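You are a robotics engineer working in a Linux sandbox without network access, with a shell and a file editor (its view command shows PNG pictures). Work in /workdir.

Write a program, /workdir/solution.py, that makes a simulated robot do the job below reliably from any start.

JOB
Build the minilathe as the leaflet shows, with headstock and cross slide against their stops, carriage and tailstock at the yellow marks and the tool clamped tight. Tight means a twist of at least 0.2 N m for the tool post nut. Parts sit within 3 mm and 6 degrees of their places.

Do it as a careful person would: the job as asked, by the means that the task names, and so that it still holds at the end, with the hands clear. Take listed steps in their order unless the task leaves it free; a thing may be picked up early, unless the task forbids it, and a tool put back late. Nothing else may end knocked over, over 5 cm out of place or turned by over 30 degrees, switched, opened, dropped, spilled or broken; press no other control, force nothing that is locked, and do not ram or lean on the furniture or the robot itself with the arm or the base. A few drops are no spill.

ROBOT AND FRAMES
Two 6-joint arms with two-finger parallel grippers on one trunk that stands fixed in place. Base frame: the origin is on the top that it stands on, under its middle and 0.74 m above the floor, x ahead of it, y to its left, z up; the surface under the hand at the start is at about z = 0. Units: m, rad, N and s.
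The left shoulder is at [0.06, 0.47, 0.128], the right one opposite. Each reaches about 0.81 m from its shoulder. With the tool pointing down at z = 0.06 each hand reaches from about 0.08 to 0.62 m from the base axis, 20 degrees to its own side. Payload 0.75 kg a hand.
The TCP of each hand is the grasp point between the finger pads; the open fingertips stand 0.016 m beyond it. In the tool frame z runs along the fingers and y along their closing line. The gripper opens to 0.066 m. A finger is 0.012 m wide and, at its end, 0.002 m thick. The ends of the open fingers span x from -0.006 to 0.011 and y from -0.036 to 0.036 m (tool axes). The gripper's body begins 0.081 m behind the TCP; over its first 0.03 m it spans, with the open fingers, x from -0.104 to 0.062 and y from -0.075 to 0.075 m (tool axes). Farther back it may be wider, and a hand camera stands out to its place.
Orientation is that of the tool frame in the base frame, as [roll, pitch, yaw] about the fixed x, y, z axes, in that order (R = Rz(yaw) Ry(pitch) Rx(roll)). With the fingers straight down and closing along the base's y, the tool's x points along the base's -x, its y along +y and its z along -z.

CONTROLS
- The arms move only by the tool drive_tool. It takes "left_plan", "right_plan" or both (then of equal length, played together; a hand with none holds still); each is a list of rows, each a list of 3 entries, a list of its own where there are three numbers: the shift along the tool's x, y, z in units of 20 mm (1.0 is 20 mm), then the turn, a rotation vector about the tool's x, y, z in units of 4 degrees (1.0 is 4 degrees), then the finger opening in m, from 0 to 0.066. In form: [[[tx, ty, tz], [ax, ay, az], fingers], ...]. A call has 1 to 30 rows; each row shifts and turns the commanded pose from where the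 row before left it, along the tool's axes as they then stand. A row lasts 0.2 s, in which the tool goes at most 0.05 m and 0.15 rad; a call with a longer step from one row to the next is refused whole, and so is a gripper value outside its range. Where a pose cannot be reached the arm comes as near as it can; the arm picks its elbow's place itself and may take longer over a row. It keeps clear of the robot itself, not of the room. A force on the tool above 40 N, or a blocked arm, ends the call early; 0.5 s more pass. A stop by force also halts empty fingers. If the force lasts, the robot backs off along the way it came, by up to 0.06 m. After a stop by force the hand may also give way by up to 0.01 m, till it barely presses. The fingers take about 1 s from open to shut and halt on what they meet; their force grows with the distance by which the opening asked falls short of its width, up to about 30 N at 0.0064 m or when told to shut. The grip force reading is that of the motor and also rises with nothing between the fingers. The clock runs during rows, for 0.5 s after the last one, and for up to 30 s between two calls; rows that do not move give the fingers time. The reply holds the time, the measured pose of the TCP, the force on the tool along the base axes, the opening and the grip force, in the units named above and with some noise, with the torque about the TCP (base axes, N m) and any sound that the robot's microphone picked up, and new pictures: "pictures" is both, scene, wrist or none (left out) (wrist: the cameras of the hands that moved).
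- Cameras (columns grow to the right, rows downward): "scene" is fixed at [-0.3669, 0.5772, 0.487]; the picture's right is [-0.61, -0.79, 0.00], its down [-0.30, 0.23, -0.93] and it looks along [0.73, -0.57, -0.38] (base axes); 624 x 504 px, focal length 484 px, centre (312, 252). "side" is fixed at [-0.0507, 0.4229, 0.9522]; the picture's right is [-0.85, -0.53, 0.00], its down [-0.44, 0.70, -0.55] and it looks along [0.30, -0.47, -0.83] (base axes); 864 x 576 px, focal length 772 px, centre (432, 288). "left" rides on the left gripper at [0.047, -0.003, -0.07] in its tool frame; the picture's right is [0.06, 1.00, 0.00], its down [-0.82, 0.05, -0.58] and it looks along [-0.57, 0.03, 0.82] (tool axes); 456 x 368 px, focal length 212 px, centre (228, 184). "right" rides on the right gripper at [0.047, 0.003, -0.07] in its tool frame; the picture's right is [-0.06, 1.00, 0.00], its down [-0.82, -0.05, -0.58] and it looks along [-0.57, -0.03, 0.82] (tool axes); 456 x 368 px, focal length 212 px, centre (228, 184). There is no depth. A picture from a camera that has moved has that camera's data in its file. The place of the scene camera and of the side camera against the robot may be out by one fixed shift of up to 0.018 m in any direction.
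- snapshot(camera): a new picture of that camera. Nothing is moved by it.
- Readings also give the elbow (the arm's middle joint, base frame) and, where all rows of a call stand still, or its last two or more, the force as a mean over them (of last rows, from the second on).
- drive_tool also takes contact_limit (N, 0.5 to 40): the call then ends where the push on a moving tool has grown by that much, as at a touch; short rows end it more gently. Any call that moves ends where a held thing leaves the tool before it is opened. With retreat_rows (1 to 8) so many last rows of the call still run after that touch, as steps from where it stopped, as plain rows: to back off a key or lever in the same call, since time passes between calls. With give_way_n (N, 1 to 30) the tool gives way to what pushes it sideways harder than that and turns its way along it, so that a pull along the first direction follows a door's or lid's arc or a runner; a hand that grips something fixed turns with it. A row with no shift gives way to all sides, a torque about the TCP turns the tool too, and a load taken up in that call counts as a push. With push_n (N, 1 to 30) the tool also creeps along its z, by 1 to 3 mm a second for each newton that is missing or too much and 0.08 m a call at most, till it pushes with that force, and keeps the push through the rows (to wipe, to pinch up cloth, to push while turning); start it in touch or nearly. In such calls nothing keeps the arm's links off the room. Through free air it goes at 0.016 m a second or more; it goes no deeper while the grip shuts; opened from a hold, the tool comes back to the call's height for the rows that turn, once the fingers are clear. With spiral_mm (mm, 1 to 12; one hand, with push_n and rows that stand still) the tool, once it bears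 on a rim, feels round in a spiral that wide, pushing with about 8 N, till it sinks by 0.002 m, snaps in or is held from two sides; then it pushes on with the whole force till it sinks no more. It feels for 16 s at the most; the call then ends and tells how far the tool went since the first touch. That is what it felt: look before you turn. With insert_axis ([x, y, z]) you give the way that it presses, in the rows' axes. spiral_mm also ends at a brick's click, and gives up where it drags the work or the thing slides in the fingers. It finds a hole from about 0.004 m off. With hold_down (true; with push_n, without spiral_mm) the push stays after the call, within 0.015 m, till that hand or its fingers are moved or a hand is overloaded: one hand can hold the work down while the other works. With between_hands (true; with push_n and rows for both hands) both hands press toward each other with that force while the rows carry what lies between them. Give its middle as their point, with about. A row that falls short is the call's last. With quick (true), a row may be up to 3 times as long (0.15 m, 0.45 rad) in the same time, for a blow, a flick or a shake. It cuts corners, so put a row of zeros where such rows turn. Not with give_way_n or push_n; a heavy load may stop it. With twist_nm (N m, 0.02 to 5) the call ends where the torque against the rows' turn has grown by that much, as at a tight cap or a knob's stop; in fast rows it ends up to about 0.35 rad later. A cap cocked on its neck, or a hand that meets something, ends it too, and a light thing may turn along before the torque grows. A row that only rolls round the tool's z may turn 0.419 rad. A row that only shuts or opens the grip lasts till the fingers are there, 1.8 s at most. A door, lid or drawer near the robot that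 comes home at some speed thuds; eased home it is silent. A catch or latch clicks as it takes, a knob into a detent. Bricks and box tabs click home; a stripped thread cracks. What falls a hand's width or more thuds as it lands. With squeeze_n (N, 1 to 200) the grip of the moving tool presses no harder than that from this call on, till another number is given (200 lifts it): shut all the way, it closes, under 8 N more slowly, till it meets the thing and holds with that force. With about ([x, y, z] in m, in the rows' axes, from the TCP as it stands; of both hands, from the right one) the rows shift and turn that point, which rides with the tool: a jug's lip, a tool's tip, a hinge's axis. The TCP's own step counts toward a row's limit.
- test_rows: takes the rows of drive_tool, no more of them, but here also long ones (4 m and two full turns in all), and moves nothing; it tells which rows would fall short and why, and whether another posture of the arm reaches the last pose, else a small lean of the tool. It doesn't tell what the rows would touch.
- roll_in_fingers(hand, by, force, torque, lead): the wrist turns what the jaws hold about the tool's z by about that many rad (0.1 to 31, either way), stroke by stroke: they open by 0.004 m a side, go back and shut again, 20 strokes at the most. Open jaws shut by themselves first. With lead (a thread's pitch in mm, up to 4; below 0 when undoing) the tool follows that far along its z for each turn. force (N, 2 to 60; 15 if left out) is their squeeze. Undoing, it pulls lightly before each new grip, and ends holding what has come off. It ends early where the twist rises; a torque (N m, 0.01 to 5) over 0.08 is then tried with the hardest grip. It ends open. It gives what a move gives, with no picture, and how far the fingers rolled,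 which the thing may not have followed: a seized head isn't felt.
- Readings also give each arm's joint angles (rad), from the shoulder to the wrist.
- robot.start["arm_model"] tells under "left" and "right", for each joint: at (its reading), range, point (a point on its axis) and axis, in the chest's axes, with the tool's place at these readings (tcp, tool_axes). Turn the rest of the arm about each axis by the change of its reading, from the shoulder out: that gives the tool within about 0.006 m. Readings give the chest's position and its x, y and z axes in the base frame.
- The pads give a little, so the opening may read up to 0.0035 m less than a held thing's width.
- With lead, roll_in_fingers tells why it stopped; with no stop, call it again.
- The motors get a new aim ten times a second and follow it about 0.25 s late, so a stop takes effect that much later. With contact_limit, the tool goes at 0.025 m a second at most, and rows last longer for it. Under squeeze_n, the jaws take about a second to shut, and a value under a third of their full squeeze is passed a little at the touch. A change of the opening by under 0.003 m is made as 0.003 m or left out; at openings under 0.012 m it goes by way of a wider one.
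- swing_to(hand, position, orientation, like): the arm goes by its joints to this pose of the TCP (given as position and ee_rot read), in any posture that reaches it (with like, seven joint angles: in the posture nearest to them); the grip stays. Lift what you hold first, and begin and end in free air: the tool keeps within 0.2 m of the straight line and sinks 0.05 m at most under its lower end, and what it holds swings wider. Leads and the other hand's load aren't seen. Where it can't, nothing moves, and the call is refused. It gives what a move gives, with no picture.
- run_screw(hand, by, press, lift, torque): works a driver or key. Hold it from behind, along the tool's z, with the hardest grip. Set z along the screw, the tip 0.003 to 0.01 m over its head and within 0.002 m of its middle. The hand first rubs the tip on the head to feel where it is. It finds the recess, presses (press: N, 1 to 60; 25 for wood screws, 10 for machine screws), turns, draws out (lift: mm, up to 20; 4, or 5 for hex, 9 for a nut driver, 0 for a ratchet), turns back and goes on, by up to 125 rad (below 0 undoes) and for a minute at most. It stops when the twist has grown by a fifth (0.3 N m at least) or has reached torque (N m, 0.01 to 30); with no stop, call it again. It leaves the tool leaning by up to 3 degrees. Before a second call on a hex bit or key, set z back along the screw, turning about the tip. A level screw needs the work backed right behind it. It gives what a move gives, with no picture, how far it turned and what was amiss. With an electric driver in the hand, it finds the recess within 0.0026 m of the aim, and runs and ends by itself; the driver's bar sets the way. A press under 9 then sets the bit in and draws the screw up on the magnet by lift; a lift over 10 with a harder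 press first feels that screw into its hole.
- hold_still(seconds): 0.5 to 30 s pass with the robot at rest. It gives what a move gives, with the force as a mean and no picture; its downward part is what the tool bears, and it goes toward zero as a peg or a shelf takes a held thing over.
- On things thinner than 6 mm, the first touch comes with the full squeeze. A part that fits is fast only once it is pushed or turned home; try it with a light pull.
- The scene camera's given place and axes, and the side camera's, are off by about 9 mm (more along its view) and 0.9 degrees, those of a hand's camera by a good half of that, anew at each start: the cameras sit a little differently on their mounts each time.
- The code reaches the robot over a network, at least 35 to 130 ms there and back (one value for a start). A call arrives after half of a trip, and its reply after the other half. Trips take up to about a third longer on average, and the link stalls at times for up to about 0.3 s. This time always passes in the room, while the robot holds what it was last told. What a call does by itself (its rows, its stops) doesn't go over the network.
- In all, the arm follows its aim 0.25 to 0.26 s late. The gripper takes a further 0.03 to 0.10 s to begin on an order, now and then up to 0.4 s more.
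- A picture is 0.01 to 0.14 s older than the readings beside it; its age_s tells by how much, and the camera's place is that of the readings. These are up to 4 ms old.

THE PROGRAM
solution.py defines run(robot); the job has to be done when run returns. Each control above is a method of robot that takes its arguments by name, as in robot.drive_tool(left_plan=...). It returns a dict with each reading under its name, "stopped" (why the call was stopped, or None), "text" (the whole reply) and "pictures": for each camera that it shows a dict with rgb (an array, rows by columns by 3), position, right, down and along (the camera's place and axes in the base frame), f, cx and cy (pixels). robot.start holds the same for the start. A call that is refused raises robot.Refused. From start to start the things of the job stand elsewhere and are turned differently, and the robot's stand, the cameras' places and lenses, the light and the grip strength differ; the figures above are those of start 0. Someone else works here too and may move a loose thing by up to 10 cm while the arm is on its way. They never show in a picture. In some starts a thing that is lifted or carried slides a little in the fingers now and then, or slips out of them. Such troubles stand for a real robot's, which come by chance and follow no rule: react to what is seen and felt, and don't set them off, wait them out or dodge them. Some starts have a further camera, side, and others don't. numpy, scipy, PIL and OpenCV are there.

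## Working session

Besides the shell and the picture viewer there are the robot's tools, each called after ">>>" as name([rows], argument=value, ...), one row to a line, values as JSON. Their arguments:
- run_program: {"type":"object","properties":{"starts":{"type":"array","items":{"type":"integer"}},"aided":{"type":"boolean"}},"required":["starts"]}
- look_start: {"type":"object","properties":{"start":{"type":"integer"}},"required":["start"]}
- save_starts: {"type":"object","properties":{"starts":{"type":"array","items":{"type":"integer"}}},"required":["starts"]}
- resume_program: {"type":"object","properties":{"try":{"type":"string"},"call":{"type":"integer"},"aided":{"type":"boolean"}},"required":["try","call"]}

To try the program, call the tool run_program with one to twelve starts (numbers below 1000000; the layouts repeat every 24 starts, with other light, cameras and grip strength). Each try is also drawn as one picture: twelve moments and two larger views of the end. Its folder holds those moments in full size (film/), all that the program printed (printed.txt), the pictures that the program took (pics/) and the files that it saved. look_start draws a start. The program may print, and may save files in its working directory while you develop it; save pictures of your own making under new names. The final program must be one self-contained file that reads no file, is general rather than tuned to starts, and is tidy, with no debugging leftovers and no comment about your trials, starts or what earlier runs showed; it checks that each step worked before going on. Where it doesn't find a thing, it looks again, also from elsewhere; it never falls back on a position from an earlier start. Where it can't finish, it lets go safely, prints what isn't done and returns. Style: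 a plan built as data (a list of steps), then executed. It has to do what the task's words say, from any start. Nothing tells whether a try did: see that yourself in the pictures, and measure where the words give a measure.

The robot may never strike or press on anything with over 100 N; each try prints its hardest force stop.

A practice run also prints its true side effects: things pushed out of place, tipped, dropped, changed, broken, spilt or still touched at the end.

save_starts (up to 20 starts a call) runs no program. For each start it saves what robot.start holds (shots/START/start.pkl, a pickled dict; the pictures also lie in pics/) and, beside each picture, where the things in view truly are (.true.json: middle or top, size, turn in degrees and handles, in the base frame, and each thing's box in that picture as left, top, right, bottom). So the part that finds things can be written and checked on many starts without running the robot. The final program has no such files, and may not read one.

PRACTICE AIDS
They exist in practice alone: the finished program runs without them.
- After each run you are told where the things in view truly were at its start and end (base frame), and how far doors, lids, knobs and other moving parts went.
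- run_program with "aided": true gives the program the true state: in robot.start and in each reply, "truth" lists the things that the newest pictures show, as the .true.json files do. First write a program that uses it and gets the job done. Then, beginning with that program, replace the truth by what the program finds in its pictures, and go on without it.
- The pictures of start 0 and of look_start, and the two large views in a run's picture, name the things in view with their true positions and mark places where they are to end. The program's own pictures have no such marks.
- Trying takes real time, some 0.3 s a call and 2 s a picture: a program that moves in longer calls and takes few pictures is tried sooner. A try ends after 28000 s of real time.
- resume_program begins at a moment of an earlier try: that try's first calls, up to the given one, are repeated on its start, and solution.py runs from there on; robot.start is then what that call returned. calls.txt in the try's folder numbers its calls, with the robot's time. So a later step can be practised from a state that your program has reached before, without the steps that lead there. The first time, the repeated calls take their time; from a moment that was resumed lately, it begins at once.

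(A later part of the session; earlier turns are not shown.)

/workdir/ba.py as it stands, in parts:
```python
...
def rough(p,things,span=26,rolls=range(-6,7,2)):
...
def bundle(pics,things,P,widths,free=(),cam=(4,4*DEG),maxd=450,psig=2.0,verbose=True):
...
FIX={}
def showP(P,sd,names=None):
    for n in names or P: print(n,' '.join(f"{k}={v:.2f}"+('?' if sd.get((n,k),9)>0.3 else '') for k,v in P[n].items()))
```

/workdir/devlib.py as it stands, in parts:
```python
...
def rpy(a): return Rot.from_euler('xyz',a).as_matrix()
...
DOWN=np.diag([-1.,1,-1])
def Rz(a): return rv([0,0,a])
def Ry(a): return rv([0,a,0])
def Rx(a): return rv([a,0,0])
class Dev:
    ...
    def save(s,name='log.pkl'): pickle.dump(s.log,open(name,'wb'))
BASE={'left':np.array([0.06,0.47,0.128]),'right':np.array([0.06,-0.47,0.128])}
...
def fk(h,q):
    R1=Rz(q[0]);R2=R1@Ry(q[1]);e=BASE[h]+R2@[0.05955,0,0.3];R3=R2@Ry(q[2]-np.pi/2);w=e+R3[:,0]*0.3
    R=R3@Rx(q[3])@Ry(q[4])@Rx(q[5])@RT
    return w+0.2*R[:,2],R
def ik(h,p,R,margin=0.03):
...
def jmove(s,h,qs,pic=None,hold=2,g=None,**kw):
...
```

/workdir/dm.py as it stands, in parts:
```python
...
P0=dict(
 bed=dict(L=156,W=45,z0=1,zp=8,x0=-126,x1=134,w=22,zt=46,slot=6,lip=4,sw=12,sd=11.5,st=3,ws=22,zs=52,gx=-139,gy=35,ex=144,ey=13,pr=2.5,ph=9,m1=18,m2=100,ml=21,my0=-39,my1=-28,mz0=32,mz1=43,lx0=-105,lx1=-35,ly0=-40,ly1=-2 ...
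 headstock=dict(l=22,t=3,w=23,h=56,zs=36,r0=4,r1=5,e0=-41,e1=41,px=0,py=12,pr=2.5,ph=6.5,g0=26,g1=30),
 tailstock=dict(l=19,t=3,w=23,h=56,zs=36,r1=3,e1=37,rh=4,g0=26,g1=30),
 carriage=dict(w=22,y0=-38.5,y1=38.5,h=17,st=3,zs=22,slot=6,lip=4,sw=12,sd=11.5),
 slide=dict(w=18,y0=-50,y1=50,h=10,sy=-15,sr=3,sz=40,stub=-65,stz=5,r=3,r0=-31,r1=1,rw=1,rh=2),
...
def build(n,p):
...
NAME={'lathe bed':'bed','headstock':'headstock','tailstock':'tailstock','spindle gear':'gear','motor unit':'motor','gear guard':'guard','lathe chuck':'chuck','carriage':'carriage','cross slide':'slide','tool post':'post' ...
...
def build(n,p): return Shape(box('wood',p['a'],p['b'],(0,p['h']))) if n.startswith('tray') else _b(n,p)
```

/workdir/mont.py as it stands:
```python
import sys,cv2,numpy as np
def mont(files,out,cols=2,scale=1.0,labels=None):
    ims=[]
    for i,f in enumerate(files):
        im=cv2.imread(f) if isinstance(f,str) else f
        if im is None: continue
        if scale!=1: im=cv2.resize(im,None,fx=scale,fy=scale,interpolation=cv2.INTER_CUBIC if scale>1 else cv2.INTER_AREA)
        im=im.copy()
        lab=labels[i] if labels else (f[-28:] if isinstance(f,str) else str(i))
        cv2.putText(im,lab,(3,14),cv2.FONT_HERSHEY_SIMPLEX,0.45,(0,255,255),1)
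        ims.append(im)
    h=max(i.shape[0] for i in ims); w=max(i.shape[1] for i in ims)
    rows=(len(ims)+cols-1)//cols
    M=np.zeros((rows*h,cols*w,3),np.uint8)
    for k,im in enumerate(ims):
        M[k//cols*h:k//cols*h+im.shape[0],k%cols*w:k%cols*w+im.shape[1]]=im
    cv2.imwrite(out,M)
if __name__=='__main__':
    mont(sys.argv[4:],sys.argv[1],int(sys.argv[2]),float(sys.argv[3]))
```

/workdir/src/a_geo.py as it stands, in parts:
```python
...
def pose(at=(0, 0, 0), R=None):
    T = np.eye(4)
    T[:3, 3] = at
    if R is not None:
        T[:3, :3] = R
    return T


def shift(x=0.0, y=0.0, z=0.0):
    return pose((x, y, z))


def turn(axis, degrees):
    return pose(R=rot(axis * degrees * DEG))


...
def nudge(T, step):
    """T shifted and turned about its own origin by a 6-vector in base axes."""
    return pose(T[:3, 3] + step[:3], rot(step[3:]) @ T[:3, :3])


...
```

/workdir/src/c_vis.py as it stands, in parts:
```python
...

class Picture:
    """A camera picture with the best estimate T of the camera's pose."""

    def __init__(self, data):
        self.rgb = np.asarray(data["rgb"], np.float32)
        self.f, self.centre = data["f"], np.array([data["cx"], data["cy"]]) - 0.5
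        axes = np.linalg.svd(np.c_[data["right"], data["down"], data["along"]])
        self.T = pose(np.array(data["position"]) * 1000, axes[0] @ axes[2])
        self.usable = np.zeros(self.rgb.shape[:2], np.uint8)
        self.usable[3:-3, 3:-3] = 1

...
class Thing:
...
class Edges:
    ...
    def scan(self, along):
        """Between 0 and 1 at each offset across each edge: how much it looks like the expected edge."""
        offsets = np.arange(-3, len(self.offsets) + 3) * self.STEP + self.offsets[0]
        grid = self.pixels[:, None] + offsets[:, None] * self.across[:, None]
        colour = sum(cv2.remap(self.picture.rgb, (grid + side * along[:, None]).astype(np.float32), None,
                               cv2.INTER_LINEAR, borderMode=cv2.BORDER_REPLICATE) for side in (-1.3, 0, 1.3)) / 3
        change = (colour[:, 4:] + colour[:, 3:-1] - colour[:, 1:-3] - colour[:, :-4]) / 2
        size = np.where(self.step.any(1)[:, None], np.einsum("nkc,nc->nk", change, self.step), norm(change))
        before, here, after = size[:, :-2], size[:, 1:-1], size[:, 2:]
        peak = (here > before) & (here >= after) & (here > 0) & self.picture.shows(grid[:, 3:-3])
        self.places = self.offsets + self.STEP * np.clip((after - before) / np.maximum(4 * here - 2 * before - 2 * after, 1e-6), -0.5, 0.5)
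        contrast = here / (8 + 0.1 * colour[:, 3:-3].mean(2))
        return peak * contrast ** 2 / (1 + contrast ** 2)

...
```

```bash
cd /workdir; cat > t1.py <<'E'
from ba import *
L=pickle.load(open('log0.pkl','rb'));T=json.load(open('shots/0/pics/000_side.true.json'))['things']
P0['tray1'].update(a=120,b=100);P0['tray2'].update(a=120,b=100);P0['tray3'].update(a=30,b=125)
P=copy.deepcopy(P0);things=[]
def add(n,Tm,sig):
    t=Thing(n,build(n,P[n]),Tm);t.T0=Tm.copy();t.sig=np.array(sig,float)*[1,1,1,DEG,DEG,DEG];things.append(t)
for t in T:
    n=NAME[t['name']];s=build(n,P0[n]);R=turn(Z,t['yaw']);sig=[.5,.5,.3,.1,.1,.4]
    if t['tilt']==90:
        az={'gear':87,'chuck':-93,'centre':92.5,'wheel':177 if t['centre'][1]>0 else -88}[n];R=turn(Z,az)@turn(Y,90);sig=[.5,.5,.4,3,3,3]
    if n=='slide': R=R@turn(X,12);sig=[1,1,1,1,1,1]
    if n in('headstock','carriage'): sig=[.5,.5,.3,.5,.5,.4]
    add(n,pose(np.array(t['centre'])*1000)@R@pose(-s.centre),sig)
for n,x,y,a in(('tray1',320,195,-2.8),('tray2',338,-436,2.5),('tray3',474,-183,-.5)): add(n,shift(x,y,0)@turn(Z,a),[8,8,.01,.01,.01,2])
add('nut',shift(190,-200,0),[10,10,.1,.1,.1,.1])
pics=[];masks={}
for h in('left','right'):
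    A=np.array([r['pictures'][h]['rgb'].mean(2) for r in L if r['hand']==h and r['pictures']]);m=(np.percentile(A,85,axis=0)<62).astype(np.uint8)
    m=cv2.morphologyEx(m,cv2.MORPH_OPEN,np.ones((3,3)));masks[h]=cv2.dilate(m,np.ones((7,7)))
cv2.imwrite('v/m.png',np.c_[masks['left'],masks['right']]*255)
t0=time.time()
for i,r in enumerate(L):
    if not r['pictures'] : continue
    p=Picture(r['pictures'][r['hand']]);p.usable&=1-masks[r['hand']];p.T0=p.T.copy();p.i=i;p.r={k:v for k,v in r.items() if k!='pictures'}
    b=rough(p,things);pics.append(p)
    if b is not None and i%4==0:print(i,r['hand'],'%.2f'%b[0],gap(p.T0,p.T)[3:]/DEG)
print(time.time()-t0)
sd=bundle(pics,things,P,[4,4,3,3,2,2]);print(time.time()-t0)
sd=bundle(pics,things,P,[2,2,1.5,1.5,1,1],free=P);print(time.time()-t0)
showP(P,sd)
pickle.dump((pics,things,P),open('ba0.pkl','wb'))
E
OMP_NUM_THREADS=1 python3 t1.py
```

```text
0 right 0.41 [-2.06 -0.41 -1.02]
4 right 0.57 [-2.46 -2.01  3.26]
8 right 0.55 [ 0.24 -0.47  2.95]
12 right 0.52 [-3.99 -2.08  1.29]
16 right 0.61 [-0.11  0.77  3.73]
20 right 0.54 [-1.18 -1.91  2.19]
24 right 0.54 [0.4  0.76 3.76]
28 right 0.43 [-4.46 -3.58  1.42]
32 right 0.40 [0.15 4.42 3.12]
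36 right 0.77 [ 4.   -0.08 -0.06]
40 right 0.53 [-0.63 -0.21  2.55]
44 right 0.44 [ 0.76 -4.13  2.06]
48 right 0.65 [-0.76 -2.89  3.17]
52 left 0.55 [ 2.68 -4.71 -1.02]
56 left 0.63 [ 1.63 -2.51  0.11]
60 left 0.48 [ 2.66  0.48 -1.09]
64 left 0.44 [ 0.21 -2.62 -1.33]
68 left 0.65 [ 1.29 -2.22 -2.61]
72 left 0.58 [ 2.85 -2.33 -0.66]
76 left 0.59 [ 0.17 -3.93  0.9 ]
80 left 0.50 [ 3.28 -0.73  0.1 ]
84 left 0.42 [-0.36 -0.4   0.02]
88 left 0.68 [ 0.15  1.76 -1.43]
92 left 0.51 [-0.27 -1.68 -0.96]
11.79076600074768
w 4 n 90029 weight 53087 rms 1.36
w 4 n 89833 weight 53805 rms 1.25
w 3 n 90540 weight 52977 rms 1.00
w 3 n 90599 weight 53120 rms 0.98
w 2 n 90561 weight 50729 rms 0.78
w 2 n 90538 weight 50724 rms 0.77
23.473105430603027
w 2 n 90577 weight 51598 rms 0.57
w 2 n 91598 weight 52329 rms 0.53
w 1.5 n 92065 weight 51226 rms 0.45
w 1.5 n 94508 weight 52278 rms 0.43
w 1 n 97146 weight 51825 rms 0.36
w 1 n 99522 weight 53377 rms 0.35
39.669474601745605
bed L=155.88 W=44.75 z0=2.46 zp=10.08 x0=-124.55 x1=136.10 w=22.91 zt=43.96 slot=5.48 lip=0.04 sw=11.53 sd=12.59 st=3.33 ws=22.90 zs=51.99? gx=-136.99 gy=35.47 ex=144.37 ey=13.34 pr=1.71 ph=10.57? m1=6.28 m2=96.31 ml=22.14 my0=-42.04 my1=-29.73 mz0=29.69? mz1=41.28? lx0=-104.18 lx1=-39.55 ly0=-39.43 ly1=-30.27
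headstock l=22.10 t=2.66 w=22.64 h=55.37 zs=37.48 r0=3.67 r1=5.84 e0=-40.48 e1=39.83 px=0.07 py=12.13 pr=2.63 ph=7.47 g0=24.82 g1=30.45
tailstock l=19.01 t=2.71 w=22.55 h=55.23 zs=37.40 r1=2.73 e1=36.45 rh=4.92 g0=24.77 g1=30.44
carriage w=21.86 y0=-38.34? y1=37.41? h=15.68 st=3.56 zs=21.67 slot=5.41 lip=0.03 sw=12.31 sd=11.69
slide w=17.63 y0=-50.43? y1=49.01? h=9.75 sy=-12.63? sr=2.43 sz=38.74? stub=-65.15? stz=6.50? r=0.23 r0=-31.11? r1=2.21? rw=-0.08 rh=0.85
motor l=22.16 t=2.54 w=21.72 h=39.49 g0=-40.57 g1=-30.49 gr=15.20 gz=18.79 lx=17.06 ly=10.06 s0=16.75 s1=22.24
guard x0=-10.41? x1=9.98? w=27.12 h=130.83 t=-0.02 f=42.29 fx0=-8.78? fx1=6.71? fh=8.10 hy=34.95 hr=2.93 hx=-1.15?
gear r=22.46 t=9.92 hr=7.81 hl=4.78 b=4.19
wheel r=17.50 t=9.40 hr=7.84 hl=5.82 b=3.20
chuck r=23.90 t=11.62 r2=23.57 t2=21.29 b=6.30
centre r=4.84 l=29.10 R=7.89 l2=41.38 l3=51.86?
post x0=-17.61? x1=17.90 w=14.90 h=11.64 c0=-14.58? c1=-5.24? cz=3.65? m=7.17? mz=8.50 hr=2.93
tool w=3.78 y0=-26.96? y1=18.57? y2=26.53? tw=1.58?
ring r=15.95 h=7.47 b=3.16
nut r=12.65 h=12.95 b=2.78?
stop t=6.81 w=22.68 h=41.14
tray1 a=120.20 b=100.13 h=11.54
tray2 a=119.80 b=100.31 h=11.14
tray3 a=32.24 b=125.06 h=11.20
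```

```bash
cd /workdir; python3 - <<'E'
s=open('src/c_vis.py').read()
s=s.replace('''        self.f, self.centre =''','''        self.light = (self.rgb / 255) ** GAMMA
        self.f, self.centre =''').replace("class Picture:","GAMMA = 2.2\n\n\nclass Picture:")
s=s.replace("cv2.remap(self.picture.rgb, (grid","cv2.remap(self.picture.light, (grid")
s=s.replace("contrast = here / (8 + 0.1 * colour[:, 3:-3].mean(2))","""level = colour[:, 3:-3].mean(2) + 1e-4
        grey = 255 * level ** (1 / GAMMA)
        contrast = here * grey / (GAMMA * level) / (8 + 0.1 * grey)""")
open('src/c_vis.py','w').write(s)
E
cat > t2.py <<'E'
from ba import *
import src.c_vis as V
FIX.update(bed=('lip','sw'),carriage=('lip',),slide=('r','rw','rh'),guard=('t',))
for G in(1.6,2.2):
    V.GAMMA=G
    pics,things,P=pickle.load(open('ba0.pkl','rb'))
    for n in FIX:
        for k in FIX[n]: P[n][k]=P0[n][k]
    for p in pics: p.light=(p.rgb/255)**G
    sd=bundle(pics,things,P,[1.5,1,1,.7,.7],free=P,verbose=False);sd=bundle(pics,things,P,[.7],free=P)
    showP(P,sd,['bed','headstock','tailstock','ring','centre','stop','tool','chuck','tray1'])
pickle.dump((pics,things,P),open('ba1.pkl','wb'))
E
cat > t3.py <<'E'
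from ba import *
import devlib as D
from scipy.optimize import least_squares
pics,things,P=pickle.load(open('ba1.pkl','rb'))
def FK(h,q): p,R=D.fk(h,q);return pose(p*1000,R)
def axes(h,q):
    R1=D.Rz(q[0]);R2=R1@D.Ry(q[1]);b=D.BASE[h];e=b+R2@[0.05955,0,0.3];R3=R2@D.Ry(q[2]-np.pi/2);w=e+R3[:,0]*0.3;R4=R3@D.Rx(q[3]);R5=R4@D.Ry(q[4])
    return np.array([b,b,e,w,w,w]),np.array([Z,R1[:,1],R1[:,1],R3[:,0],R4[:,1],R5[:,0]])
for h in('right','left'):
    pp=[p for p in pics if p.r['hand']==h];Q=[];M=[]
    for p in pp:
        Tr=pose(np.array(p.r[h+'_position'])*1000,D.rpy(p.r[h+'_ee_rot']));Q.append(D.ik(h,Tr[:3,3]/1000,Tr[:3,:3],-1));M.append(inv(Tr)@p.T0)
    M0=M[0];print(h,'mount',M0[:3,3],M0[:3,:3].ravel(), np.std([gap(M0,m) for m in M],0))
    def res(x):
        return np.concatenate([gap(FK(h,q+x[:6])@nudge(M0,x[6:12]),p.T)*[1,1,1,200,200,200] for q,p in zip(Q,pp)]+[x[6:12]/np.array([4,4,4,.01,.01,.01])])
    s=least_squares(res,np.zeros(12),loss='soft_l1');print(s.x[:6]/DEG,s.x[6:9],s.x[9:]/DEG)
    Mx=nudge(M0,s.x[6:12])
    for q,p in list(zip(Q,pp))[::2]:
        Tt=p.T@inv(Mx);qt=D.ik(h,Tt[:3,3]/1000,Tt[:3,:3],-1);qc=D.ik(h,*p.r['cmd'][h],-1)
        print(p.i,np.round(q/DEG).astype(int),'true-read',(qt-q)/DEG,'read-cmd',(q-qc)/DEG)
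E
export OMP_NUM_THREADS=1; python3 t2.py; python3 t3.py
```

```text
w 0.7 n 91566 weight 47249 rms 0.32
bed L=155.68 W=44.77 z0=2.35 zp=9.94 x0=-124.17 x1=135.88 w=22.83 zt=43.96 slot=5.57 lip=3.99 sw=12.00 sd=14.50 st=3.55 ws=22.81 zs=51.74 gx=-136.68 gy=35.43 ex=144.47 ey=13.25 pr=1.81 ph=10.90? m1=6.11 m2=96.10 ml=22.07 my0=-42.00 my1=-29.75 mz0=29.56 mz1=40.99 lx0=-104.05 lx1=-39.82 ly0=-39.43 ly1=-30.27
headstock l=22.17 t=2.64 w=22.66 h=55.37 zs=37.68 r0=3.84 r1=5.93 e0=-40.15 e1=39.75 px=-0.12 py=12.09 pr=2.73 ph=7.51 g0=24.68 g1=30.51
tailstock l=19.06 t=2.72 w=22.58 h=55.20 zs=37.41 r1=2.79 e1=36.46 rh=5.03 g0=24.53 g1=30.47
ring r=15.92 h=7.47 b=3.26
centre r=4.91 l=28.85 R=7.92 l2=40.98 l3=52.31
stop t=6.82 w=22.73 h=41.36
tool w=3.81 y0=-27.09? y1=18.60? y2=26.56? tw=1.79
chuck r=23.92 t=11.41? r2=23.78 t2=21.10 b=6.35
tray1 a=120.29 b=100.34 h=11.50
w 0.7 n 91495 weight 46540 rms 0.32
bed L=155.69 W=44.78 z0=2.34 zp=9.98 x0=-124.23 x1=135.90 w=22.83 zt=44.01 slot=5.59 lip=3.99 sw=12.00 sd=14.45 st=3.50 ws=22.79 zs=51.76 gx=-136.78 gy=35.53 ex=144.32 ey=13.36 pr=1.66 ph=10.93? m1=6.09 m2=96.10 ml=22.03 my0=-41.97 my1=-29.79 mz0=29.66 mz1=40.98 lx0=-104.03 lx1=-39.85 ly0=-39.41 ly1=-30.29
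headstock l=22.21 t=2.58 w=22.67 h=55.37 zs=37.72 r0=3.85 r1=5.93 e0=-40.16 e1=39.73 px=-0.14 py=12.10 pr=2.65 ph=7.44 g0=24.67 g1=30.53
tailstock l=19.09 t=2.67 w=22.58 h=55.20 zs=37.41 r1=2.78 e1=36.42 rh=5.06 g0=24.51 g1=30.49
ring r=15.90 h=7.48 b=3.27
centre r=4.91 l=28.84 R=7.92 l2=40.98 l3=52.29
stop t=6.83 w=22.76 h=41.48
tool w=3.83 y0=-27.11? y1=18.59? y2=26.55? tw=1.81
chuck r=23.91 t=11.21? r2=23.77 t2=21.09 b=6.36
tray1 a=120.27 b=100.33 h=11.61
right mount [ 45.3191   2.1247 -69.6572] [-0.0601 -0.8175 -0.5728  0.9982 -0.0484 -0.0357  0.0014 -0.5739  0.8189] [1.335  1.3489 0.5398 0.0011 0.001  0.0006]
[ 1.121  -0.4963  1.1546 -1.8285 -2.2289 -1.0939] [ 2.7419 -0.3703 -4.747 ] [0.6309 0.1794 0.0075]
0 [  18   13  102    0   65 -161] true-read [ 1.0214 -0.6146  1.3559 -2.0291 -2.3768 -0.9778] read-cmd [ 0.0131  0.2496 -0.8901 -0.2764  0.5435  0.4178]
2 [ 44  17  92 -25  96 137] true-read [ 1.2769 -0.4909  1.3359 -1.7271 -2.1782 -0.7964] read-cmd [ 0.1795 -0.1483 -0.3067 -0.3852  0.2462  0.0931]
4 [ 28  -9 130  -1  59  28] true-read [ 1.2795 -0.6488  1.2012 -1.72   -2.309  -0.9619] read-cmd [ 0.2396 -0.1947 -0.2806 -0.6129  0.1685  0.5358]
6 [ 10  -1 121   0  60 -80] true-read [ 1.0081 -0.6862  1.268  -1.9455 -2.1465 -1.1239] read-cmd [ 0.0439  0.1351 -0.6451  0.0516  0.1178  0.03  ]
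8 [  1   8 100  -7  79 138] true-read [ 0.7449 -1.0148  1.8382 -1.865  -2.7277 -1.2968] read-cmd [ 0.1773 -0.2523 -0.5792  0.3529  0.5387 -0.0835]
10 [  1  -1 112  -8  62  50] true-read [ 0.6023 -0.7879  1.2988 -1.4842 -2.2094 -1.7495] read-cmd [ 0.3975  0.065  -0.5976 -0.1862  0.2763  0.8173]
12 [ -8  -1 112   9  63 -57] true-read [ 0.4937 -0.4235  1.059  -1.4826 -1.8402 -2.0306] read-cmd [ 0.1679 -0.4103 -0.3905 -0.3112  0.4042  0.632 ]
14 [  -7    9   99    6   79 -144] true-read [ 0.7068 -0.8287  1.6108 -1.8476 -2.3306 -1.5728] read-cmd [-0.0063 -0.2301 -0.0633 -0.1626 -0.1306  0.258 ]
16 [ 30   2 116 -30  82 130] true-read [ 1.1568 -0.7496  1.3347 -1.7902 -2.104  -0.9538] read-cmd [ 0.0775 -0.0531 -0.8919  0.0546  0.633  -0.2353]
18 [ -2 -29 154   3  20  -5] true-read [ 0.6891 -0.8895  0.9279 -1.5444 -1.7345 -1.7852] read-cmd [ 0.329  -0.3882 -0.3409 -1.3306  0.2779  1.5217]
20 [  -8   -2  112    6   78 -144] true-read [ 0.7436 -0.7517  1.3153 -1.8808 -2.099  -1.51  ] read-cmd [ 0.1617 -0.1071 -0.4822  0.1329  0.3742  0.2286]
22 [  19    4  119   11   91 -164] true-read [ 1.2405 -0.8351  1.4171 -1.6882 -2.4973 -1.0521] read-cmd [ 0.0784 -0.366  -0.514  -0.0904  0.3036  0.5578]
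24 [ 58   0 124 -18  87 154] true-read [ 1.7516 -0.181   0.9178 -1.6357 -1.9895 -0.444 ] read-cmd [ 0.0356 -0.103  -0.3734 -0.6218  0.4134  0.3277]
26 [ 50 -34 130 -15  84  89] true-read [ 2.1468 -0.6782  0.7629 -1.8883 -1.5136 -0.2689] read-cmd [0. 0. 0. 0. 0. 0.]
28 [ -14  -27  149   37   71 -121] true-read [ 0.7281 -1.0987  0.981  -1.9278 -1.5798 -1.2067] read-cmd [ 0.5038  0.1057 -0.5447  0.7676  0.1333  0.0009]
30 [ 40  37  65 -10  76  87] true-read [ 0.9325 -0.3877  1.3872 -1.6733 -2.3526 -1.1402] read-cmd [-0.0585  0.4747 -2.2917  0.4238  1.4756 -0.459 ]
32 [37 33 73  2 64 -8] true-read [ 1.373  -1.214   3.3777  0.3311 -1.9858 -1.449 ] read-cmd [ 0.0612  0.1012 -1.927   0.0948  1.5242  0.1647]
34 [  35   38   63   10   80 -102] true-read [ 1.1147 -0.6877  1.8225 -2.0101 -2.6677 -1.1946] read-cmd [-0.1661  0.204  -2.1201  0.3822  1.3452  0.0232]
36 [  73   22   91    5   75 -153] true-read [ 0.8989  0.0101  0.8797 -0.9513 -2.672  -0.4953] read-cmd [-0.1183 -0.1004 -1.232  -0.3428  0.6754  0.1596]
38 [  30   30   78   17  102 -151] true-read [ 1.1683 -0.7585  1.7271 -1.8199 -2.8326 -1.2975] read-cmd [-0.0078 -0.6735 -0.5679  0.4318  0.551   0.1992]
40 [ 48   5 107 -11  68  97] true-read [ 1.4229 -0.356   1.0344 -2.015  -2.2445 -0.6593] read-cmd [ 0.1213 -0.6145 -1.1488  0.2403  0.8729 -0.0951]
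42 [ 41  -2 116   1  55  -4] true-read [ 1.4333 -0.2534  0.9032 -1.9901 -2.2034 -0.708 ] read-cmd [ 0.1629 -0.4554 -0.8875  0.1027  0.6333  0.2186]
44 [  36    6  106   11   69 -103] true-read [ 1.3398 -0.4356  1.1742 -1.9632 -2.3599 -0.8692] read-cmd [ 0.2276 -0.4834 -0.9467 -0.0079  0.6587  0.3929]
46 [ 58  24  80 -10  78 105] true-read [ 1.3673 -0.2269  1.1305 -2.1065 -2.3917 -0.6925] read-cmd [ 0.0143  0.1663 -1.895  -0.011   1.3153 -0.3785]
48 [54 15 94 -2 61 10] true-read [ 1.291  -0.2519  1.1221 -1.9251 -2.5136 -0.9306] read-cmd [ 0.2661 -0.3334 -1.0796 -0.3783  0.8666  0.3961]
50 [ 48  21  84  10  74 -90] true-read [ 1.2988 -0.2768  1.124  -1.958  -2.396  -0.9713] read-cmd [-0.1393 -0.1713 -1.2506 -0.1125  0.9246  0.1749]
left mount [ 48.14    -2.4879 -70.134 ] [ 0.0594 -0.8172 -0.5733  0.9982  0.0493  0.0331  0.0012 -0.5743  0.8187] [0.5364 0.6202 0.2643 0.0011 0.001  0.0006]
[-1.2903  0.3187 -0.1963  3.3128 -0.0697 -1.5005] [2.6504 1.9341 1.7418] [-0.2833  0.3218 -0.0322]
52 [-49  13 102 -25  90 137] true-read [-1.5166  0.3704 -0.5966  3.5396  0.0862 -1.8816] read-cmd [-0.0187  0.117  -0.9569  0.7358  0.5158 -0.7145]
54 [-66 -18 142  -8  43  29] true-read [-1.1178  0.4918 -0.2323  3.15   -0.0662 -1.2898] read-cmd [ 0.1894 -0.3256 -0.2439  1.352   0.7854 -0.4877]
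56 [-77 -17 116   5  73 -28] true-read [-1.2784  0.3609  0.1257  3.2703 -0.4428 -1.4037] read-cmd [0. 0. 0. 0. 0. 0.]
58 [-71   3 111  -4  75 155] true-read [-1.3816  0.3894 -0.1627  3.594  -0.1499 -1.6944] read-cmd [-0.5318  0.3616 -1.0958  0.44    0.698  -0.6025]
60 [-36 -18 142 -44  42  85] true-read [-1.3906  0.3669 -0.1308  3.1458 -0.351  -1.4496] read-cmd [-0.35   -0.5164 -0.4325  0.3283  0.3749 -0.4697]
62 [-76 -13 116  21  75 -61] true-read [-1.3278  0.4622 -0.0676  3.3073 -0.1617 -1.5859] read-cmd [0. 0. 0. 0. 0. 0.]
64 [ -69   27   80   13  105 -159] true-read [-1.231   0.5411 -0.5524  3.3606  0.1779 -1.3177] read-cmd [ 0.153  -1.076   0.7365  0.3489 -0.3282 -0.3624]
66 [-16 -17 141 -44  54 100] true-read [-1.4474  0.1795 -0.0246  3.1096 -0.4013 -1.4356] read-cmd [ 0.9578 -1.1578  0.0723 -0.4483  0.9247  0.7572]
68 [ -75  -17  140   43   55 -101] true-read [-1.0729  0.3568 -0.2107  2.9999 -0.0894 -1.1275] read-cmd [-0.5958 -1.1036  0.071   0.2538  0.9413 -0.6907]
70 [ -60   18   97   17   96 -153] true-read [-1.3034  0.5479 -0.5558  3.2851  0.2969 -1.3858] read-cmd [-0.0612 -0.6757 -0.3543  0.2834  0.2932 -0.1913]
72 [-33  -7 122  -1  64  57] true-read [-1.4785  0.1328 -0.1038  3.3262  0.0093 -1.7439] read-cmd [ 0.1569 -1.166  -0.0068 -0.6195  0.5628  0.5233]
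74 [-70  -4 126  43  52 -97] true-read [-1.3371  0.5071 -0.3068  3.2091  0.2505 -1.5021] read-cmd [-0.0283 -0.9108  0.2648  0.24    0.093  -0.4529]
76 [ -60   31   75   17  104 -150] true-read [-1.2578  0.4596 -0.5911  3.3259  0.1824 -1.234 ] read-cmd [ 0.1913 -1.1522  0.4104  0.0344 -0.0609 -0.1327]
78 [-26   9  88 -10  86 109] true-read [-1.3521  0.2808 -0.3631  3.1921  0.12   -1.5897] read-cmd [ 0.6504  0.2095  0.4111 -0.5031  0.1344  0.4098]
80 [-32  -3 103  -3  70  13] true-read [-1.489   0.1583 -0.1191  3.3279 -0.0441 -1.694 ] read-cmd [ 0.5863 -0.3286  0.3795 -0.2378  0.0923  0.3327]
82 [-42   5  93  10  81 -88] true-read [-1.3137  0.2111 -0.1344  3.1746 -0.1398 -1.5244] read-cmd [-0.0073 -1.0075  0.5676 -0.1081  0.1482 -0.0955]
84 [ -33    4  102   -7   50 -165] true-read [-1.4191  0.2261 -0.2019  3.6506  0.0106 -1.8601] read-cmd [ 0.3147 -0.7148 -0.0379 -0.4737  0.4612  0.1432]
86 [-44  28  76   0  65   1] true-read [-1.3187  0.3114 -0.3976  3.4485  0.0807 -1.6698] read-cmd [ 0.2127 -0.893   0.315  -0.0859  0.2662  0.2544]
88 [-48  35  65  10  81 -94] true-read [-1.2305  0.5528 -0.7521  3.3163  0.3002 -1.3771] read-cmd [-0.0476 -0.9577  0.363  -0.0022  0.008  -0.0674]
90 [-47  15 103 -36  41  66] true-read [-1.1912  0.2817 -0.2528  3.4305 -0.0473 -1.5704] read-cmd [ 0.1938 -1.0312  0.0525  0.5886  0.479  -0.4904]
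92 [-75  26  86  39  64 -92] true-read [-1.147   0.5041 -0.4035  3.2358  0.0998 -1.203 ] read-cmd [-0.0226 -0.6195 -0.0658  0.242   0.7041 -0.2392]
94 [-59  42  54   0  86 166] true-read [-1.2066  0.8893 -1.2898  3.393   0.7308 -1.3182] read-cmd [-0.2207  0.853   0.2551  0.4957  0.1359 -0.5654]
```

```bash
cd /workdir; python3 - <<'E'
s=open('src/c_vis.py').read()
s=s.replace('''        self.light = (self.rgb / 255) ** GAMMA
''','').replace("GAMMA = 2.2\n\n\n","").replace("self.picture.light","self.picture.rgb")
s=s.replace("""level = colour[:, 3:-3].mean(2) + 1e-4
        grey = 255 * level ** (1 / GAMMA)
        contrast = here * grey / (GAMMA * level) / (8 + 0.1 * grey)""","contrast = here / (8 + 0.1 * colour[:, 3:-3].mean(2))")
open('src/c_vis.py','w').write(s)
E
cat > t3.py <<'E'
from ba import *
import devlib as D
np.set_printoptions(precision=2,suppress=True,linewidth=170)
from scipy.optimize import least_squares
pics,things,P=pickle.load(open('ba1.pkl','rb'))
def FK(h,q): p,R=D.fk(h,q);return pose(p*1000,R)
def axes(h,q):
    R1=D.Rz(q[0]);R2=R1@D.Ry(q[1]);b=D.BASE[h];e=b+R2@[0.05955,0,0.3];R3=R2@D.Ry(q[2]-np.pi/2);w=e+R3[:,0]*0.3;R4=R3@D.Rx(q[3]);R5=R4@D.Ry(q[4])
    return np.array([b,b,e,w,w,w]),np.array([Z,R1[:,1],R1[:,1],R3[:,0],R4[:,1],R5[:,0]])
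def grav(h,q):
    O,A=axes(h,q);p,R=D.fk(h,q);ms=[(0.8,O[1]*.3+O[2]*.7,1),(0.75,(O[2]+O[3])/2,2),(0.8,O[3]+R[:,2]*0.09-R[:,0]*0.01,5)]
    return np.array([sum(np.cross(c-O[j],[0,0,-9.8*m])@A[j] for m,c,k in ms if k>=j) for j in range(6)])
for h in('right','left'):
    pp=[p for p in pics if p.r['hand']==h and p.i not in(32,)];Q=[];M=[];TR=[];QC=[]
    for p in pp:
        Tr=pose(np.array(p.r[h+'_position'])*1000,D.rpy(p.r[h+'_ee_rot']));Q.append(D.ik(h,Tr[:3,3]/1000,Tr[:3,:3],-1));M.append(inv(Tr)@p.T0);TR.append(Tr);QC.append(D.ik(h,*p.r['cmd'][h],-1))
    A=np.concatenate([np.c_[T[:3,:3],np.eye(3)] for T in TR]);b=np.concatenate([p.T0[:3,3]-T[:3,3] for p,T in zip(pp,TR)]);x=np.linalg.lstsq(A,b)[0];print(h,'reported mount + world shift',x,np.std(A@x-b))
    M0=M[0].copy();M0[:3,3]=x[:3];G=[grav(h,q) for q in Q]
    for name,use in(('offs+mount',12),('+base shift',15),('+grav',19),('+base tilt',21),('+cmd',27)):
        def res(y,prior=True):
            x=np.zeros(27);x[:use]=y;out=[]
            for q,qc,g,p in zip(Q,QC,G,pp):
                dq=x[:6]+np.r_[0,x[15:19],0]*g+x[21:27]*(qc-q);B=pose(D.BASE[h]*1000);T=nudge(B,np.r_[x[12:15],x[19:21],0])@inv(B)@FK(h,q+dq)@nudge(M0,x[6:12]);out.append(gap(T,p.T)*[1,1,1,200,200,200])
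            return np.concatenate(out+[x[6:12]/np.array([8,8,8,.03,.03,.03]),x[12:15]/20]) if prior else np.array(out)
        s=least_squares(res,np.zeros(use),loss='soft_l1',f_scale=.5);r=res(s.x,False);x=np.zeros(27);x[:use]=s.x
        print(name,'mad',1.48*np.median(np.abs(r),0)*np.repeat([1,1/200/DEG],3),'q',x[:6]/DEG,'m',x[6:9],x[9:12]/DEG,'b',x[12:15],'g',x[15:19]/DEG,'t',x[19:21]/DEG,'c',x[21:])
E
export OMP_NUM_THREADS=1;python3 t3.py
```

```text
right reported mount + world shift [ 47.31   2.82 -69.93  -1.82   0.69  -0.25] 0.1625558469884652
offs+mount mad [1.07 2.26 1.42 0.15 0.17 0.09] q [ 1.13 -0.54  1.16 -1.85 -2.2  -1.12] m [ 0.81 -1.08 -4.32] [0.64 0.18 0.04] b [0. 0. 0.] g [0. 0. 0. 0.] t [0. 0.] c [0. 0. 0. 0. 0. 0.]
+base shift mad [0.34 0.29 0.57 0.13 0.09 0.06] q [ 0.63  0.16  0.09 -1.86 -1.91 -1.6 ] m [ 0.7  -1.22 -3.31] [0.5  0.2  0.05] b [-5.8   0.74  0.03] g [0. 0. 0. 0.] t [0. 0.] c [0. 0. 0. 0. 0. 0.]
+grav mad [0.4  0.26 0.55 0.12 0.1  0.06] q [ 0.64  0.03 -0.05 -1.86 -1.88 -1.6 ] m [ 0.71 -1.21 -3.28] [0.5  0.2  0.05] b [-5.65  0.78 -0.1 ] g [ 0.02  0.05 -0.02  0.02] t [0. 0.] c [0. 0. 0. 0. 0. 0.]
+base tilt mad [0.33 0.27 0.33 0.06 0.08 0.06] q [ 0.62  0.34 -0.02 -1.7  -1.91 -1.67] m [ 0.65 -1.14 -3.12] [0.45 0.19 0.04] b [-5.44  0.59  0.15] g [0.   0.05 0.14 0.09] t [-0.03 -0.32] c [0. 0. 0. 0. 0. 0.]
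+cmd mad [0.28 0.26 0.33 0.06 0.08 0.06] q [ 0.62  0.35 -0.02 -1.69 -1.93 -1.65] m [ 0.61 -1.15 -3.2 ] [0.46 0.19 0.04] b [-5.44  0.53  0.16] g [0.   0.06 0.11 0.09] t [-0.03 -0.33] c [-0.07  0.01 -0.    0.04  0.01  0.06]
left reported mount + world shift [ 47.27  -2.8  -70.17   0.84  -0.07  -0.62] 0.15746864172699387
offs+mount mad [0.68 0.54 0.77 0.16 0.14 0.08] q [-1.29  0.33 -0.2   3.3  -0.07 -1.45] m [3.5  2.23 1.71] [-0.29  0.32 -0.08] b [0. 0. 0.] g [0. 0. 0. 0.] t [0. 0.] c [0. 0. 0. 0. 0. 0.]
+base shift mad [0.46 0.37 0.69 0.11 0.11 0.06] q [-1.05  0.03  0.2   3.31 -0.16 -1.23] m [3.56 2.39 1.31] [-0.23  0.3  -0.09] b [-0.1  -2.54 -0.33] g [0. 0. 0. 0.] t [0. 0.] c [0. 0. 0. 0. 0. 0.]
+grav mad [0.43 0.29 0.59 0.14 0.1  0.07] q [-1.05 -0.16  0.25  3.31 -0.11 -1.22] m [3.55 2.38 1.08] [-0.22  0.34 -0.09] b [ 0.06 -2.81 -0.87] g [ 0.02 -0.   -0.04 -0.12] t [0. 0.] c [0. 0. 0. 0. 0. 0.]
+base tilt mad [0.39 0.3  0.41 0.1  0.13 0.05] q [-1.05 -0.   -0.03  3.02 -0.16 -1.15] m [3.44 2.29 1.29] [-0.15  0.3  -0.08] b [ 0.81 -2.43 -0.57] g [ 0.02  0.1   0.21 -0.  ] t [ 0.06 -0.35] c [0. 0. 0. 0. 0. 0.]
+cmd mad [0.37 0.27 0.41 0.1  0.11 0.06] q [-1.06  0.02 -0.    3.02 -0.18 -1.16] m [3.43 2.27 1.26] [-0.15  0.31 -0.08] b [ 1.01 -2.54 -0.64] g [ 0.02  0.1   0.26 -0.01] t [-0.   -0.42] c [-0.   -0.   -0.02  0.13 -0.05  0.05]
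```

```bash
cd /workdir
cat > body.py <<'E'
def run(robot):
    D=Dev(robot); D.g={'left':0.066,'right':0.066}
    Z0=[[0,0,0],[0,0,0],0.066]
    def rec(r,tag): r['cmd']=dict(D.cmd);r['tag']=tag;D.log.append(r);D.last=r
    h='right';q=ik(h,[0.3,-0.15,0.16],Rz(0.3)@DOWN)
    D.jmove(h,[q],hold=0)['tag']='big'
    for i in range(5): rec(robot.drive_tool(right_plan=[Z0]),'wait')
    rec(robot.hold_still(seconds=5),'hold5')
    for j in range(6):
        for d in(0.25,0.25,0.25,0.25,0.5,0.5,-0.25,-0.25,-0.25,-0.25,-0.5,-0.5):
            q=q.copy();q[j]+=np.radians(d);D.jmove(h,[q],hold=1)['tag']=f'j{j} {d}'
        rec(robot.hold_still(seconds=2),'hold2')
    # decaying shake
    for k in range(3):
        D.jmove(h,[q+np.random.randn(6)*0.1*[1,0.3,0.3,1,1,1]]);D.jmove(h,[q])['tag']='back'
        D.jmove(h,[q+np.radians(a)*np.array([.6,-.6,1,1,1,1]) for a in(1.5,-1.3,1.1,-.9,.7,-.5,.3,0)])['tag']='shake'
    # gripper pictures
    D.jmove('left',[ik('left',[0.25,0.3,0.25],DOWN)])
    for g in(0.05,0.035,0.02,0.008,0.0,0.066):
        r=robot.drive_tool(left_plan=[[[0,0,0],[0,0,0],g]],pictures='wrist');rec(r,f'g{g}');r['hand']='left'
    D.jmove(h,[ik(h,[0.3,-0.17,0.17],Rz(np.pi/2)@Ry(-0.6)@DOWN)])
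    for yaw in(-90,-45,0,45,90):
        D.jmove('left',[ik('left',[0.3,0.03,0.17],Rz(np.radians(yaw))@DOWN)],hold=3)
        r=robot.snapshot(camera='right');rec(r,f'see{yaw}');print([k for k in r])
    D.save()
E
cat devlib.py body.py > solution.py
```

```text
(no output)
```

>>> run_program(starts=[0])

```text
start 0: the program ran to its end; ended at 139 s after 112 calls; force stops 0; side effects: none; picture: runs/006_start0/film.png
truly, at the start (base frame, m): lathe bed middle [0.332, -0.104, 0.026], turned -90.0 degrees; headstock middle [0.367, -0.346, 0.05], turned 64.0 degrees; spindle gear middle [0.271, 0.255, 0.033], turned -86.0 degrees; motor unit middle [0.431, 0.109, 0.032], turned -88.0 degrees; gear guard middle [0.384, 0.25, 0.078], turned -93.0 degrees; lathe chuck middle [0.31, 0.191, 0.035], turned -100.0 degrees; carriage middle [0.223, -0.362, 0.029], turned -155.0 degrees; cross slide middle [0.146, 0.173, 0.028], turned -95.0 degrees; tool post middle [0.162, -0.07, 0.006], turned 40.0 degrees; turning tool middle [0.473, -0.154, 0.023], turned -91.0 degrees; clamp ring middle [0.48, -0.065, 0.016], turned -146.0 degrees; tailstock middle [0.42, -0.492, 0.046], turned -89.0 degrees; tail centre middle [0.349, -0.477, 0.028], turned 91.0 degrees; end stop middle [0.321, -0.572, 0.021], turned -117.0 degrees; handwheel middle [0.233, 0.197, 0.029], turned -93.0 degrees; handwheel middle [0.259, -0.445, 0.029], turned -94.0 degrees
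truly, at the end (base frame, m): lathe bed middle [0.332, -0.104, 0.026], turned -90.0 degrees; headstock middle [0.367, -0.346, 0.05], turned 64.0 degrees; spindle gear middle [0.271, 0.255, 0.033], turned -86.0 degrees; motor unit middle [0.431, 0.109, 0.032], turned -88.0 degrees; gear guard middle [0.384, 0.25, 0.078], turned -93.0 degrees; lathe chuck middle [0.31, 0.191, 0.035], turned -100.0 degrees; carriage middle [0.223, -0.362, 0.029], turned -155.0 degrees; cross slide middle [0.146, 0.173, 0.028], turned -95.0 degrees; tool post middle [0.162, -0.07, 0.006], turned 40.0 degrees; turning tool middle [0.473, -0.154, 0.023], turned -91.0 degrees; clamp ring middle [0.48, -0.065, 0.016], turned -146.0 degrees; tailstock middle [0.42, -0.492, 0.046], turned -89.0 degrees; tail centre middle [0.349, -0.477, 0.028], turned 91.0 degrees; end stop middle [0.321, -0.572, 0.021], turned -117.0 degrees; handwheel middle [0.233, 0.197, 0.029], turned -93.0 degrees; handwheel middle [0.259, -0.445, 0.029], turned -94.0 degrees
['stopped', 'text', 'taken', 'pictures', 'cmd', 'tag']
['stopped', 'text', 'taken', 'pictures', 'cmd', 'tag']
['stopped', 'text', 'taken', 'pictures', 'cmd', 'tag']
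['stopped', 'text', 'taken', 'pictures', 'cmd', 'tag']
['stopped', 'text', 'taken', 'pictures', 'cmd', 'tag']
```

```bash
cd /workdir; cp runs/006_start0/log.pkl log1.pkl; python3 - <<'E'
from devlib import *
from mont import mont
np.set_printoptions(precision=2,suppress=True,linewidth=170)
L=pickle.load(open('log1.pkl','rb'));h='right';ims=[];line=''
for r in L:
    t=r.get('tag','')
    if r['pictures']: ims.append((255*(list(r['pictures'].values())[0]['rgb'][...,::-1]/255)**.55).astype(np.uint8))
    if t.startswith('g'): print(t,r['time'],r['left_gripper_width'],r['left_grasp_force'])
    if 'time' not in r or not t or t[0]=='g': continue
    q=ik(h,np.array(r[h+'_position']),rpy(r[h+'_ee_rot']),-1);qc=ik(h,*r['cmd'][h],-1)
    if t[0]=='j': j=int(t[1]);line+=' %.2f'%np.degrees(q-qc)[j]
    else:
        if line: print('j',j,line);line=''
        print(t,r['time'],np.degrees(q-qc),(r[h+'_position']-r['cmd'][h][0])*1000,r[h+'_force'],r[h+'_moment'])
print(L[-1]['text'])
mont([ims[i] for i in(0,2,4,6,7,8,9,10)],'v/a.png',4)
E
```

```text
big 2.8 [-0.22 -0.01  0.71 -0.38 -0.09 -0.24] [ 0.5 -4.  -3.6] [-4.0, -6.0, -1.3] [-0.1, 0.15, 0.01]
wait 3.6 [-0.17  0.11  0.6  -0.51 -0.06 -0.11] [ 0.9 -3.7 -3.8] [-4.9, -5.7, -1.6] [-0.13, 0.21, -0.01]
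wait 4.3 [-0.21  0.06  0.66 -0.45 -0.19 -0.15] [ 1.  -3.6 -3.8] [-3.9, -6.0, -0.9] [-0.11, 0.2, 0.02]
wait 5.1 [-0.23  0.09  0.56 -0.45 -0.12 -0.18] [ 1.3 -3.5 -3.5] [-5.4, -5.5, -0.5] [-0.09, 0.16, -0.01]
wait 5.9 [-0.23  0.12  0.51 -0.45 -0.09 -0.18] [ 1.4 -3.4 -3.4] [-3.7, -4.5, -2.0] [-0.1, 0.16, 0.01]
wait 6.6 [-0.24  0.14  0.47 -0.45 -0.09 -0.19] [ 1.5 -3.3 -3.4] [-3.0, -4.8, -0.4] [-0.07, 0.15, 0.01]
hold5 12.2 [-0.16  0.25  0.28 -0.6  -0.11 -0.08] [ 2.1 -2.5 -3.2] [-2.0, -4.4, 0.1] [-0.07, 0.09, 0.04]
j 0  -0.29 -0.24 -0.25 -0.31 -0.26 -0.19 0.07 0.15 0.10 0.24 0.07 0.14
hold2 26.3 [ 0.14  0.29  0.23 -0.5  -0.16  0.14] [ 0.4 -0.7 -3.2] [-1.5, -1.4, -0.4] [0.1, -0.13, 0.01]
j 1  0.18 -0.01 -0.09 -0.14 -0.03 0.35 0.57 0.78 1.06 1.32 1.30 1.42
hold2 40.5 [ 0.06  1.36  0.   -0.45  0.23  0.16] [ 0.8 -0.8 -9.5] [3.7, 4.9, -1.5] [-0.05, 0.05, 0.0]
j 2  -0.05 -0.30 -0.50 -0.35 -0.41 -0.39 -0.12 0.15 0.36 0.26 0.31 0.24
hold2 54.7 [ 0.03  0.95  0.22 -0.49  0.18  0.08] [ 0.5 -1.8 -7.7] [0.0, 0.5, -0.8] [-0.15, 0.1, 0.01]
j 3  -0.74 -0.59 -0.91 -0.85 -1.02 -0.65 -0.41 -0.53 -0.28 -0.44 -0.32 -0.39
hold2 68.9 [ 0.01  0.81 -0.   -0.43  0.14  0.16] [ 1.1 -0.9 -5.6] [1.3, 1.2, 0.6] [0.0, 0.1, 0.0]
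j 4  -0.09 -0.11 -0.13 -0.10 -0.22 0.13 0.41 0.02 0.27 0.54 0.53 0.53
hold2 83.0 [ 0.04  0.78 -0.13 -0.51  0.57  0.2 ] [ 0.6 -1.7 -4.7] [-0.7, -0.9, 0.2] [-0.13, 0.12, 0.0]
j 5  -0.11 -0.02 -0.28 -0.21 -0.12 0.02 0.23 0.48 0.42 0.36 0.58 0.17
hold2 97.2 [-0.    0.68 -0.15 -0.47  0.16  0.16] [ 1.6 -0.6 -4. ] [-2.5, -1.6, -0.6] [0.11, -0.13, -0.03]
back 99.9 [-0.13  1.62 -0.4  -0.33 -0.34  0.24] [ 3.9  1.8 -9.3] [5.6, 6.7, 0.8] [0.24, -0.03, -0.01]
shake 102.5 [ 0.09  1.1   0.14 -0.59 -0.32  0.23] [ 1.7  0.  -8.4] [3.4, 4.3, -1.9] [0.15, -0.13, 0.01]
back 105.2 [ 0.23  0.09 -0.17 -0.49  0.94  0.28] [-1.4 -2.   0.3] [-4.5, -4.3, -1.0] [-0.22, 0.06, 0.02]
shake 107.8 [ 0.01  0.37 -0.13 -0.53  0.28  0.07] [ 1.3 -1.2 -1.9] [0.2, -0.5, 1.8] [-0.18, 0.07, -0.01]
back 110.5 [ 0.15  0.54 -0.15 -0.53  0.61 -0.14] [-0.1 -1.4 -3. ] [0.4, -0.7, 1.3] [-0.23, 0.06, 0.0]
shake 113.1 [ 0.13  0.53  0.08 -0.56  0.15  0.2 ] [ 0.5 -1.1 -4.1] [-1.4, -1.4, -0.2] [0.01, -0.05, -0.01]
g0.05 116.4 0.05 0.0
g0.035 117.4 0.035 0.0
g0.02 118.4 0.02 0.1
g0.008 119.4 0.008 0.1
g0.0 120.3 0.0 23.5
g0.066 121.9 0.066 0.0
taken
```

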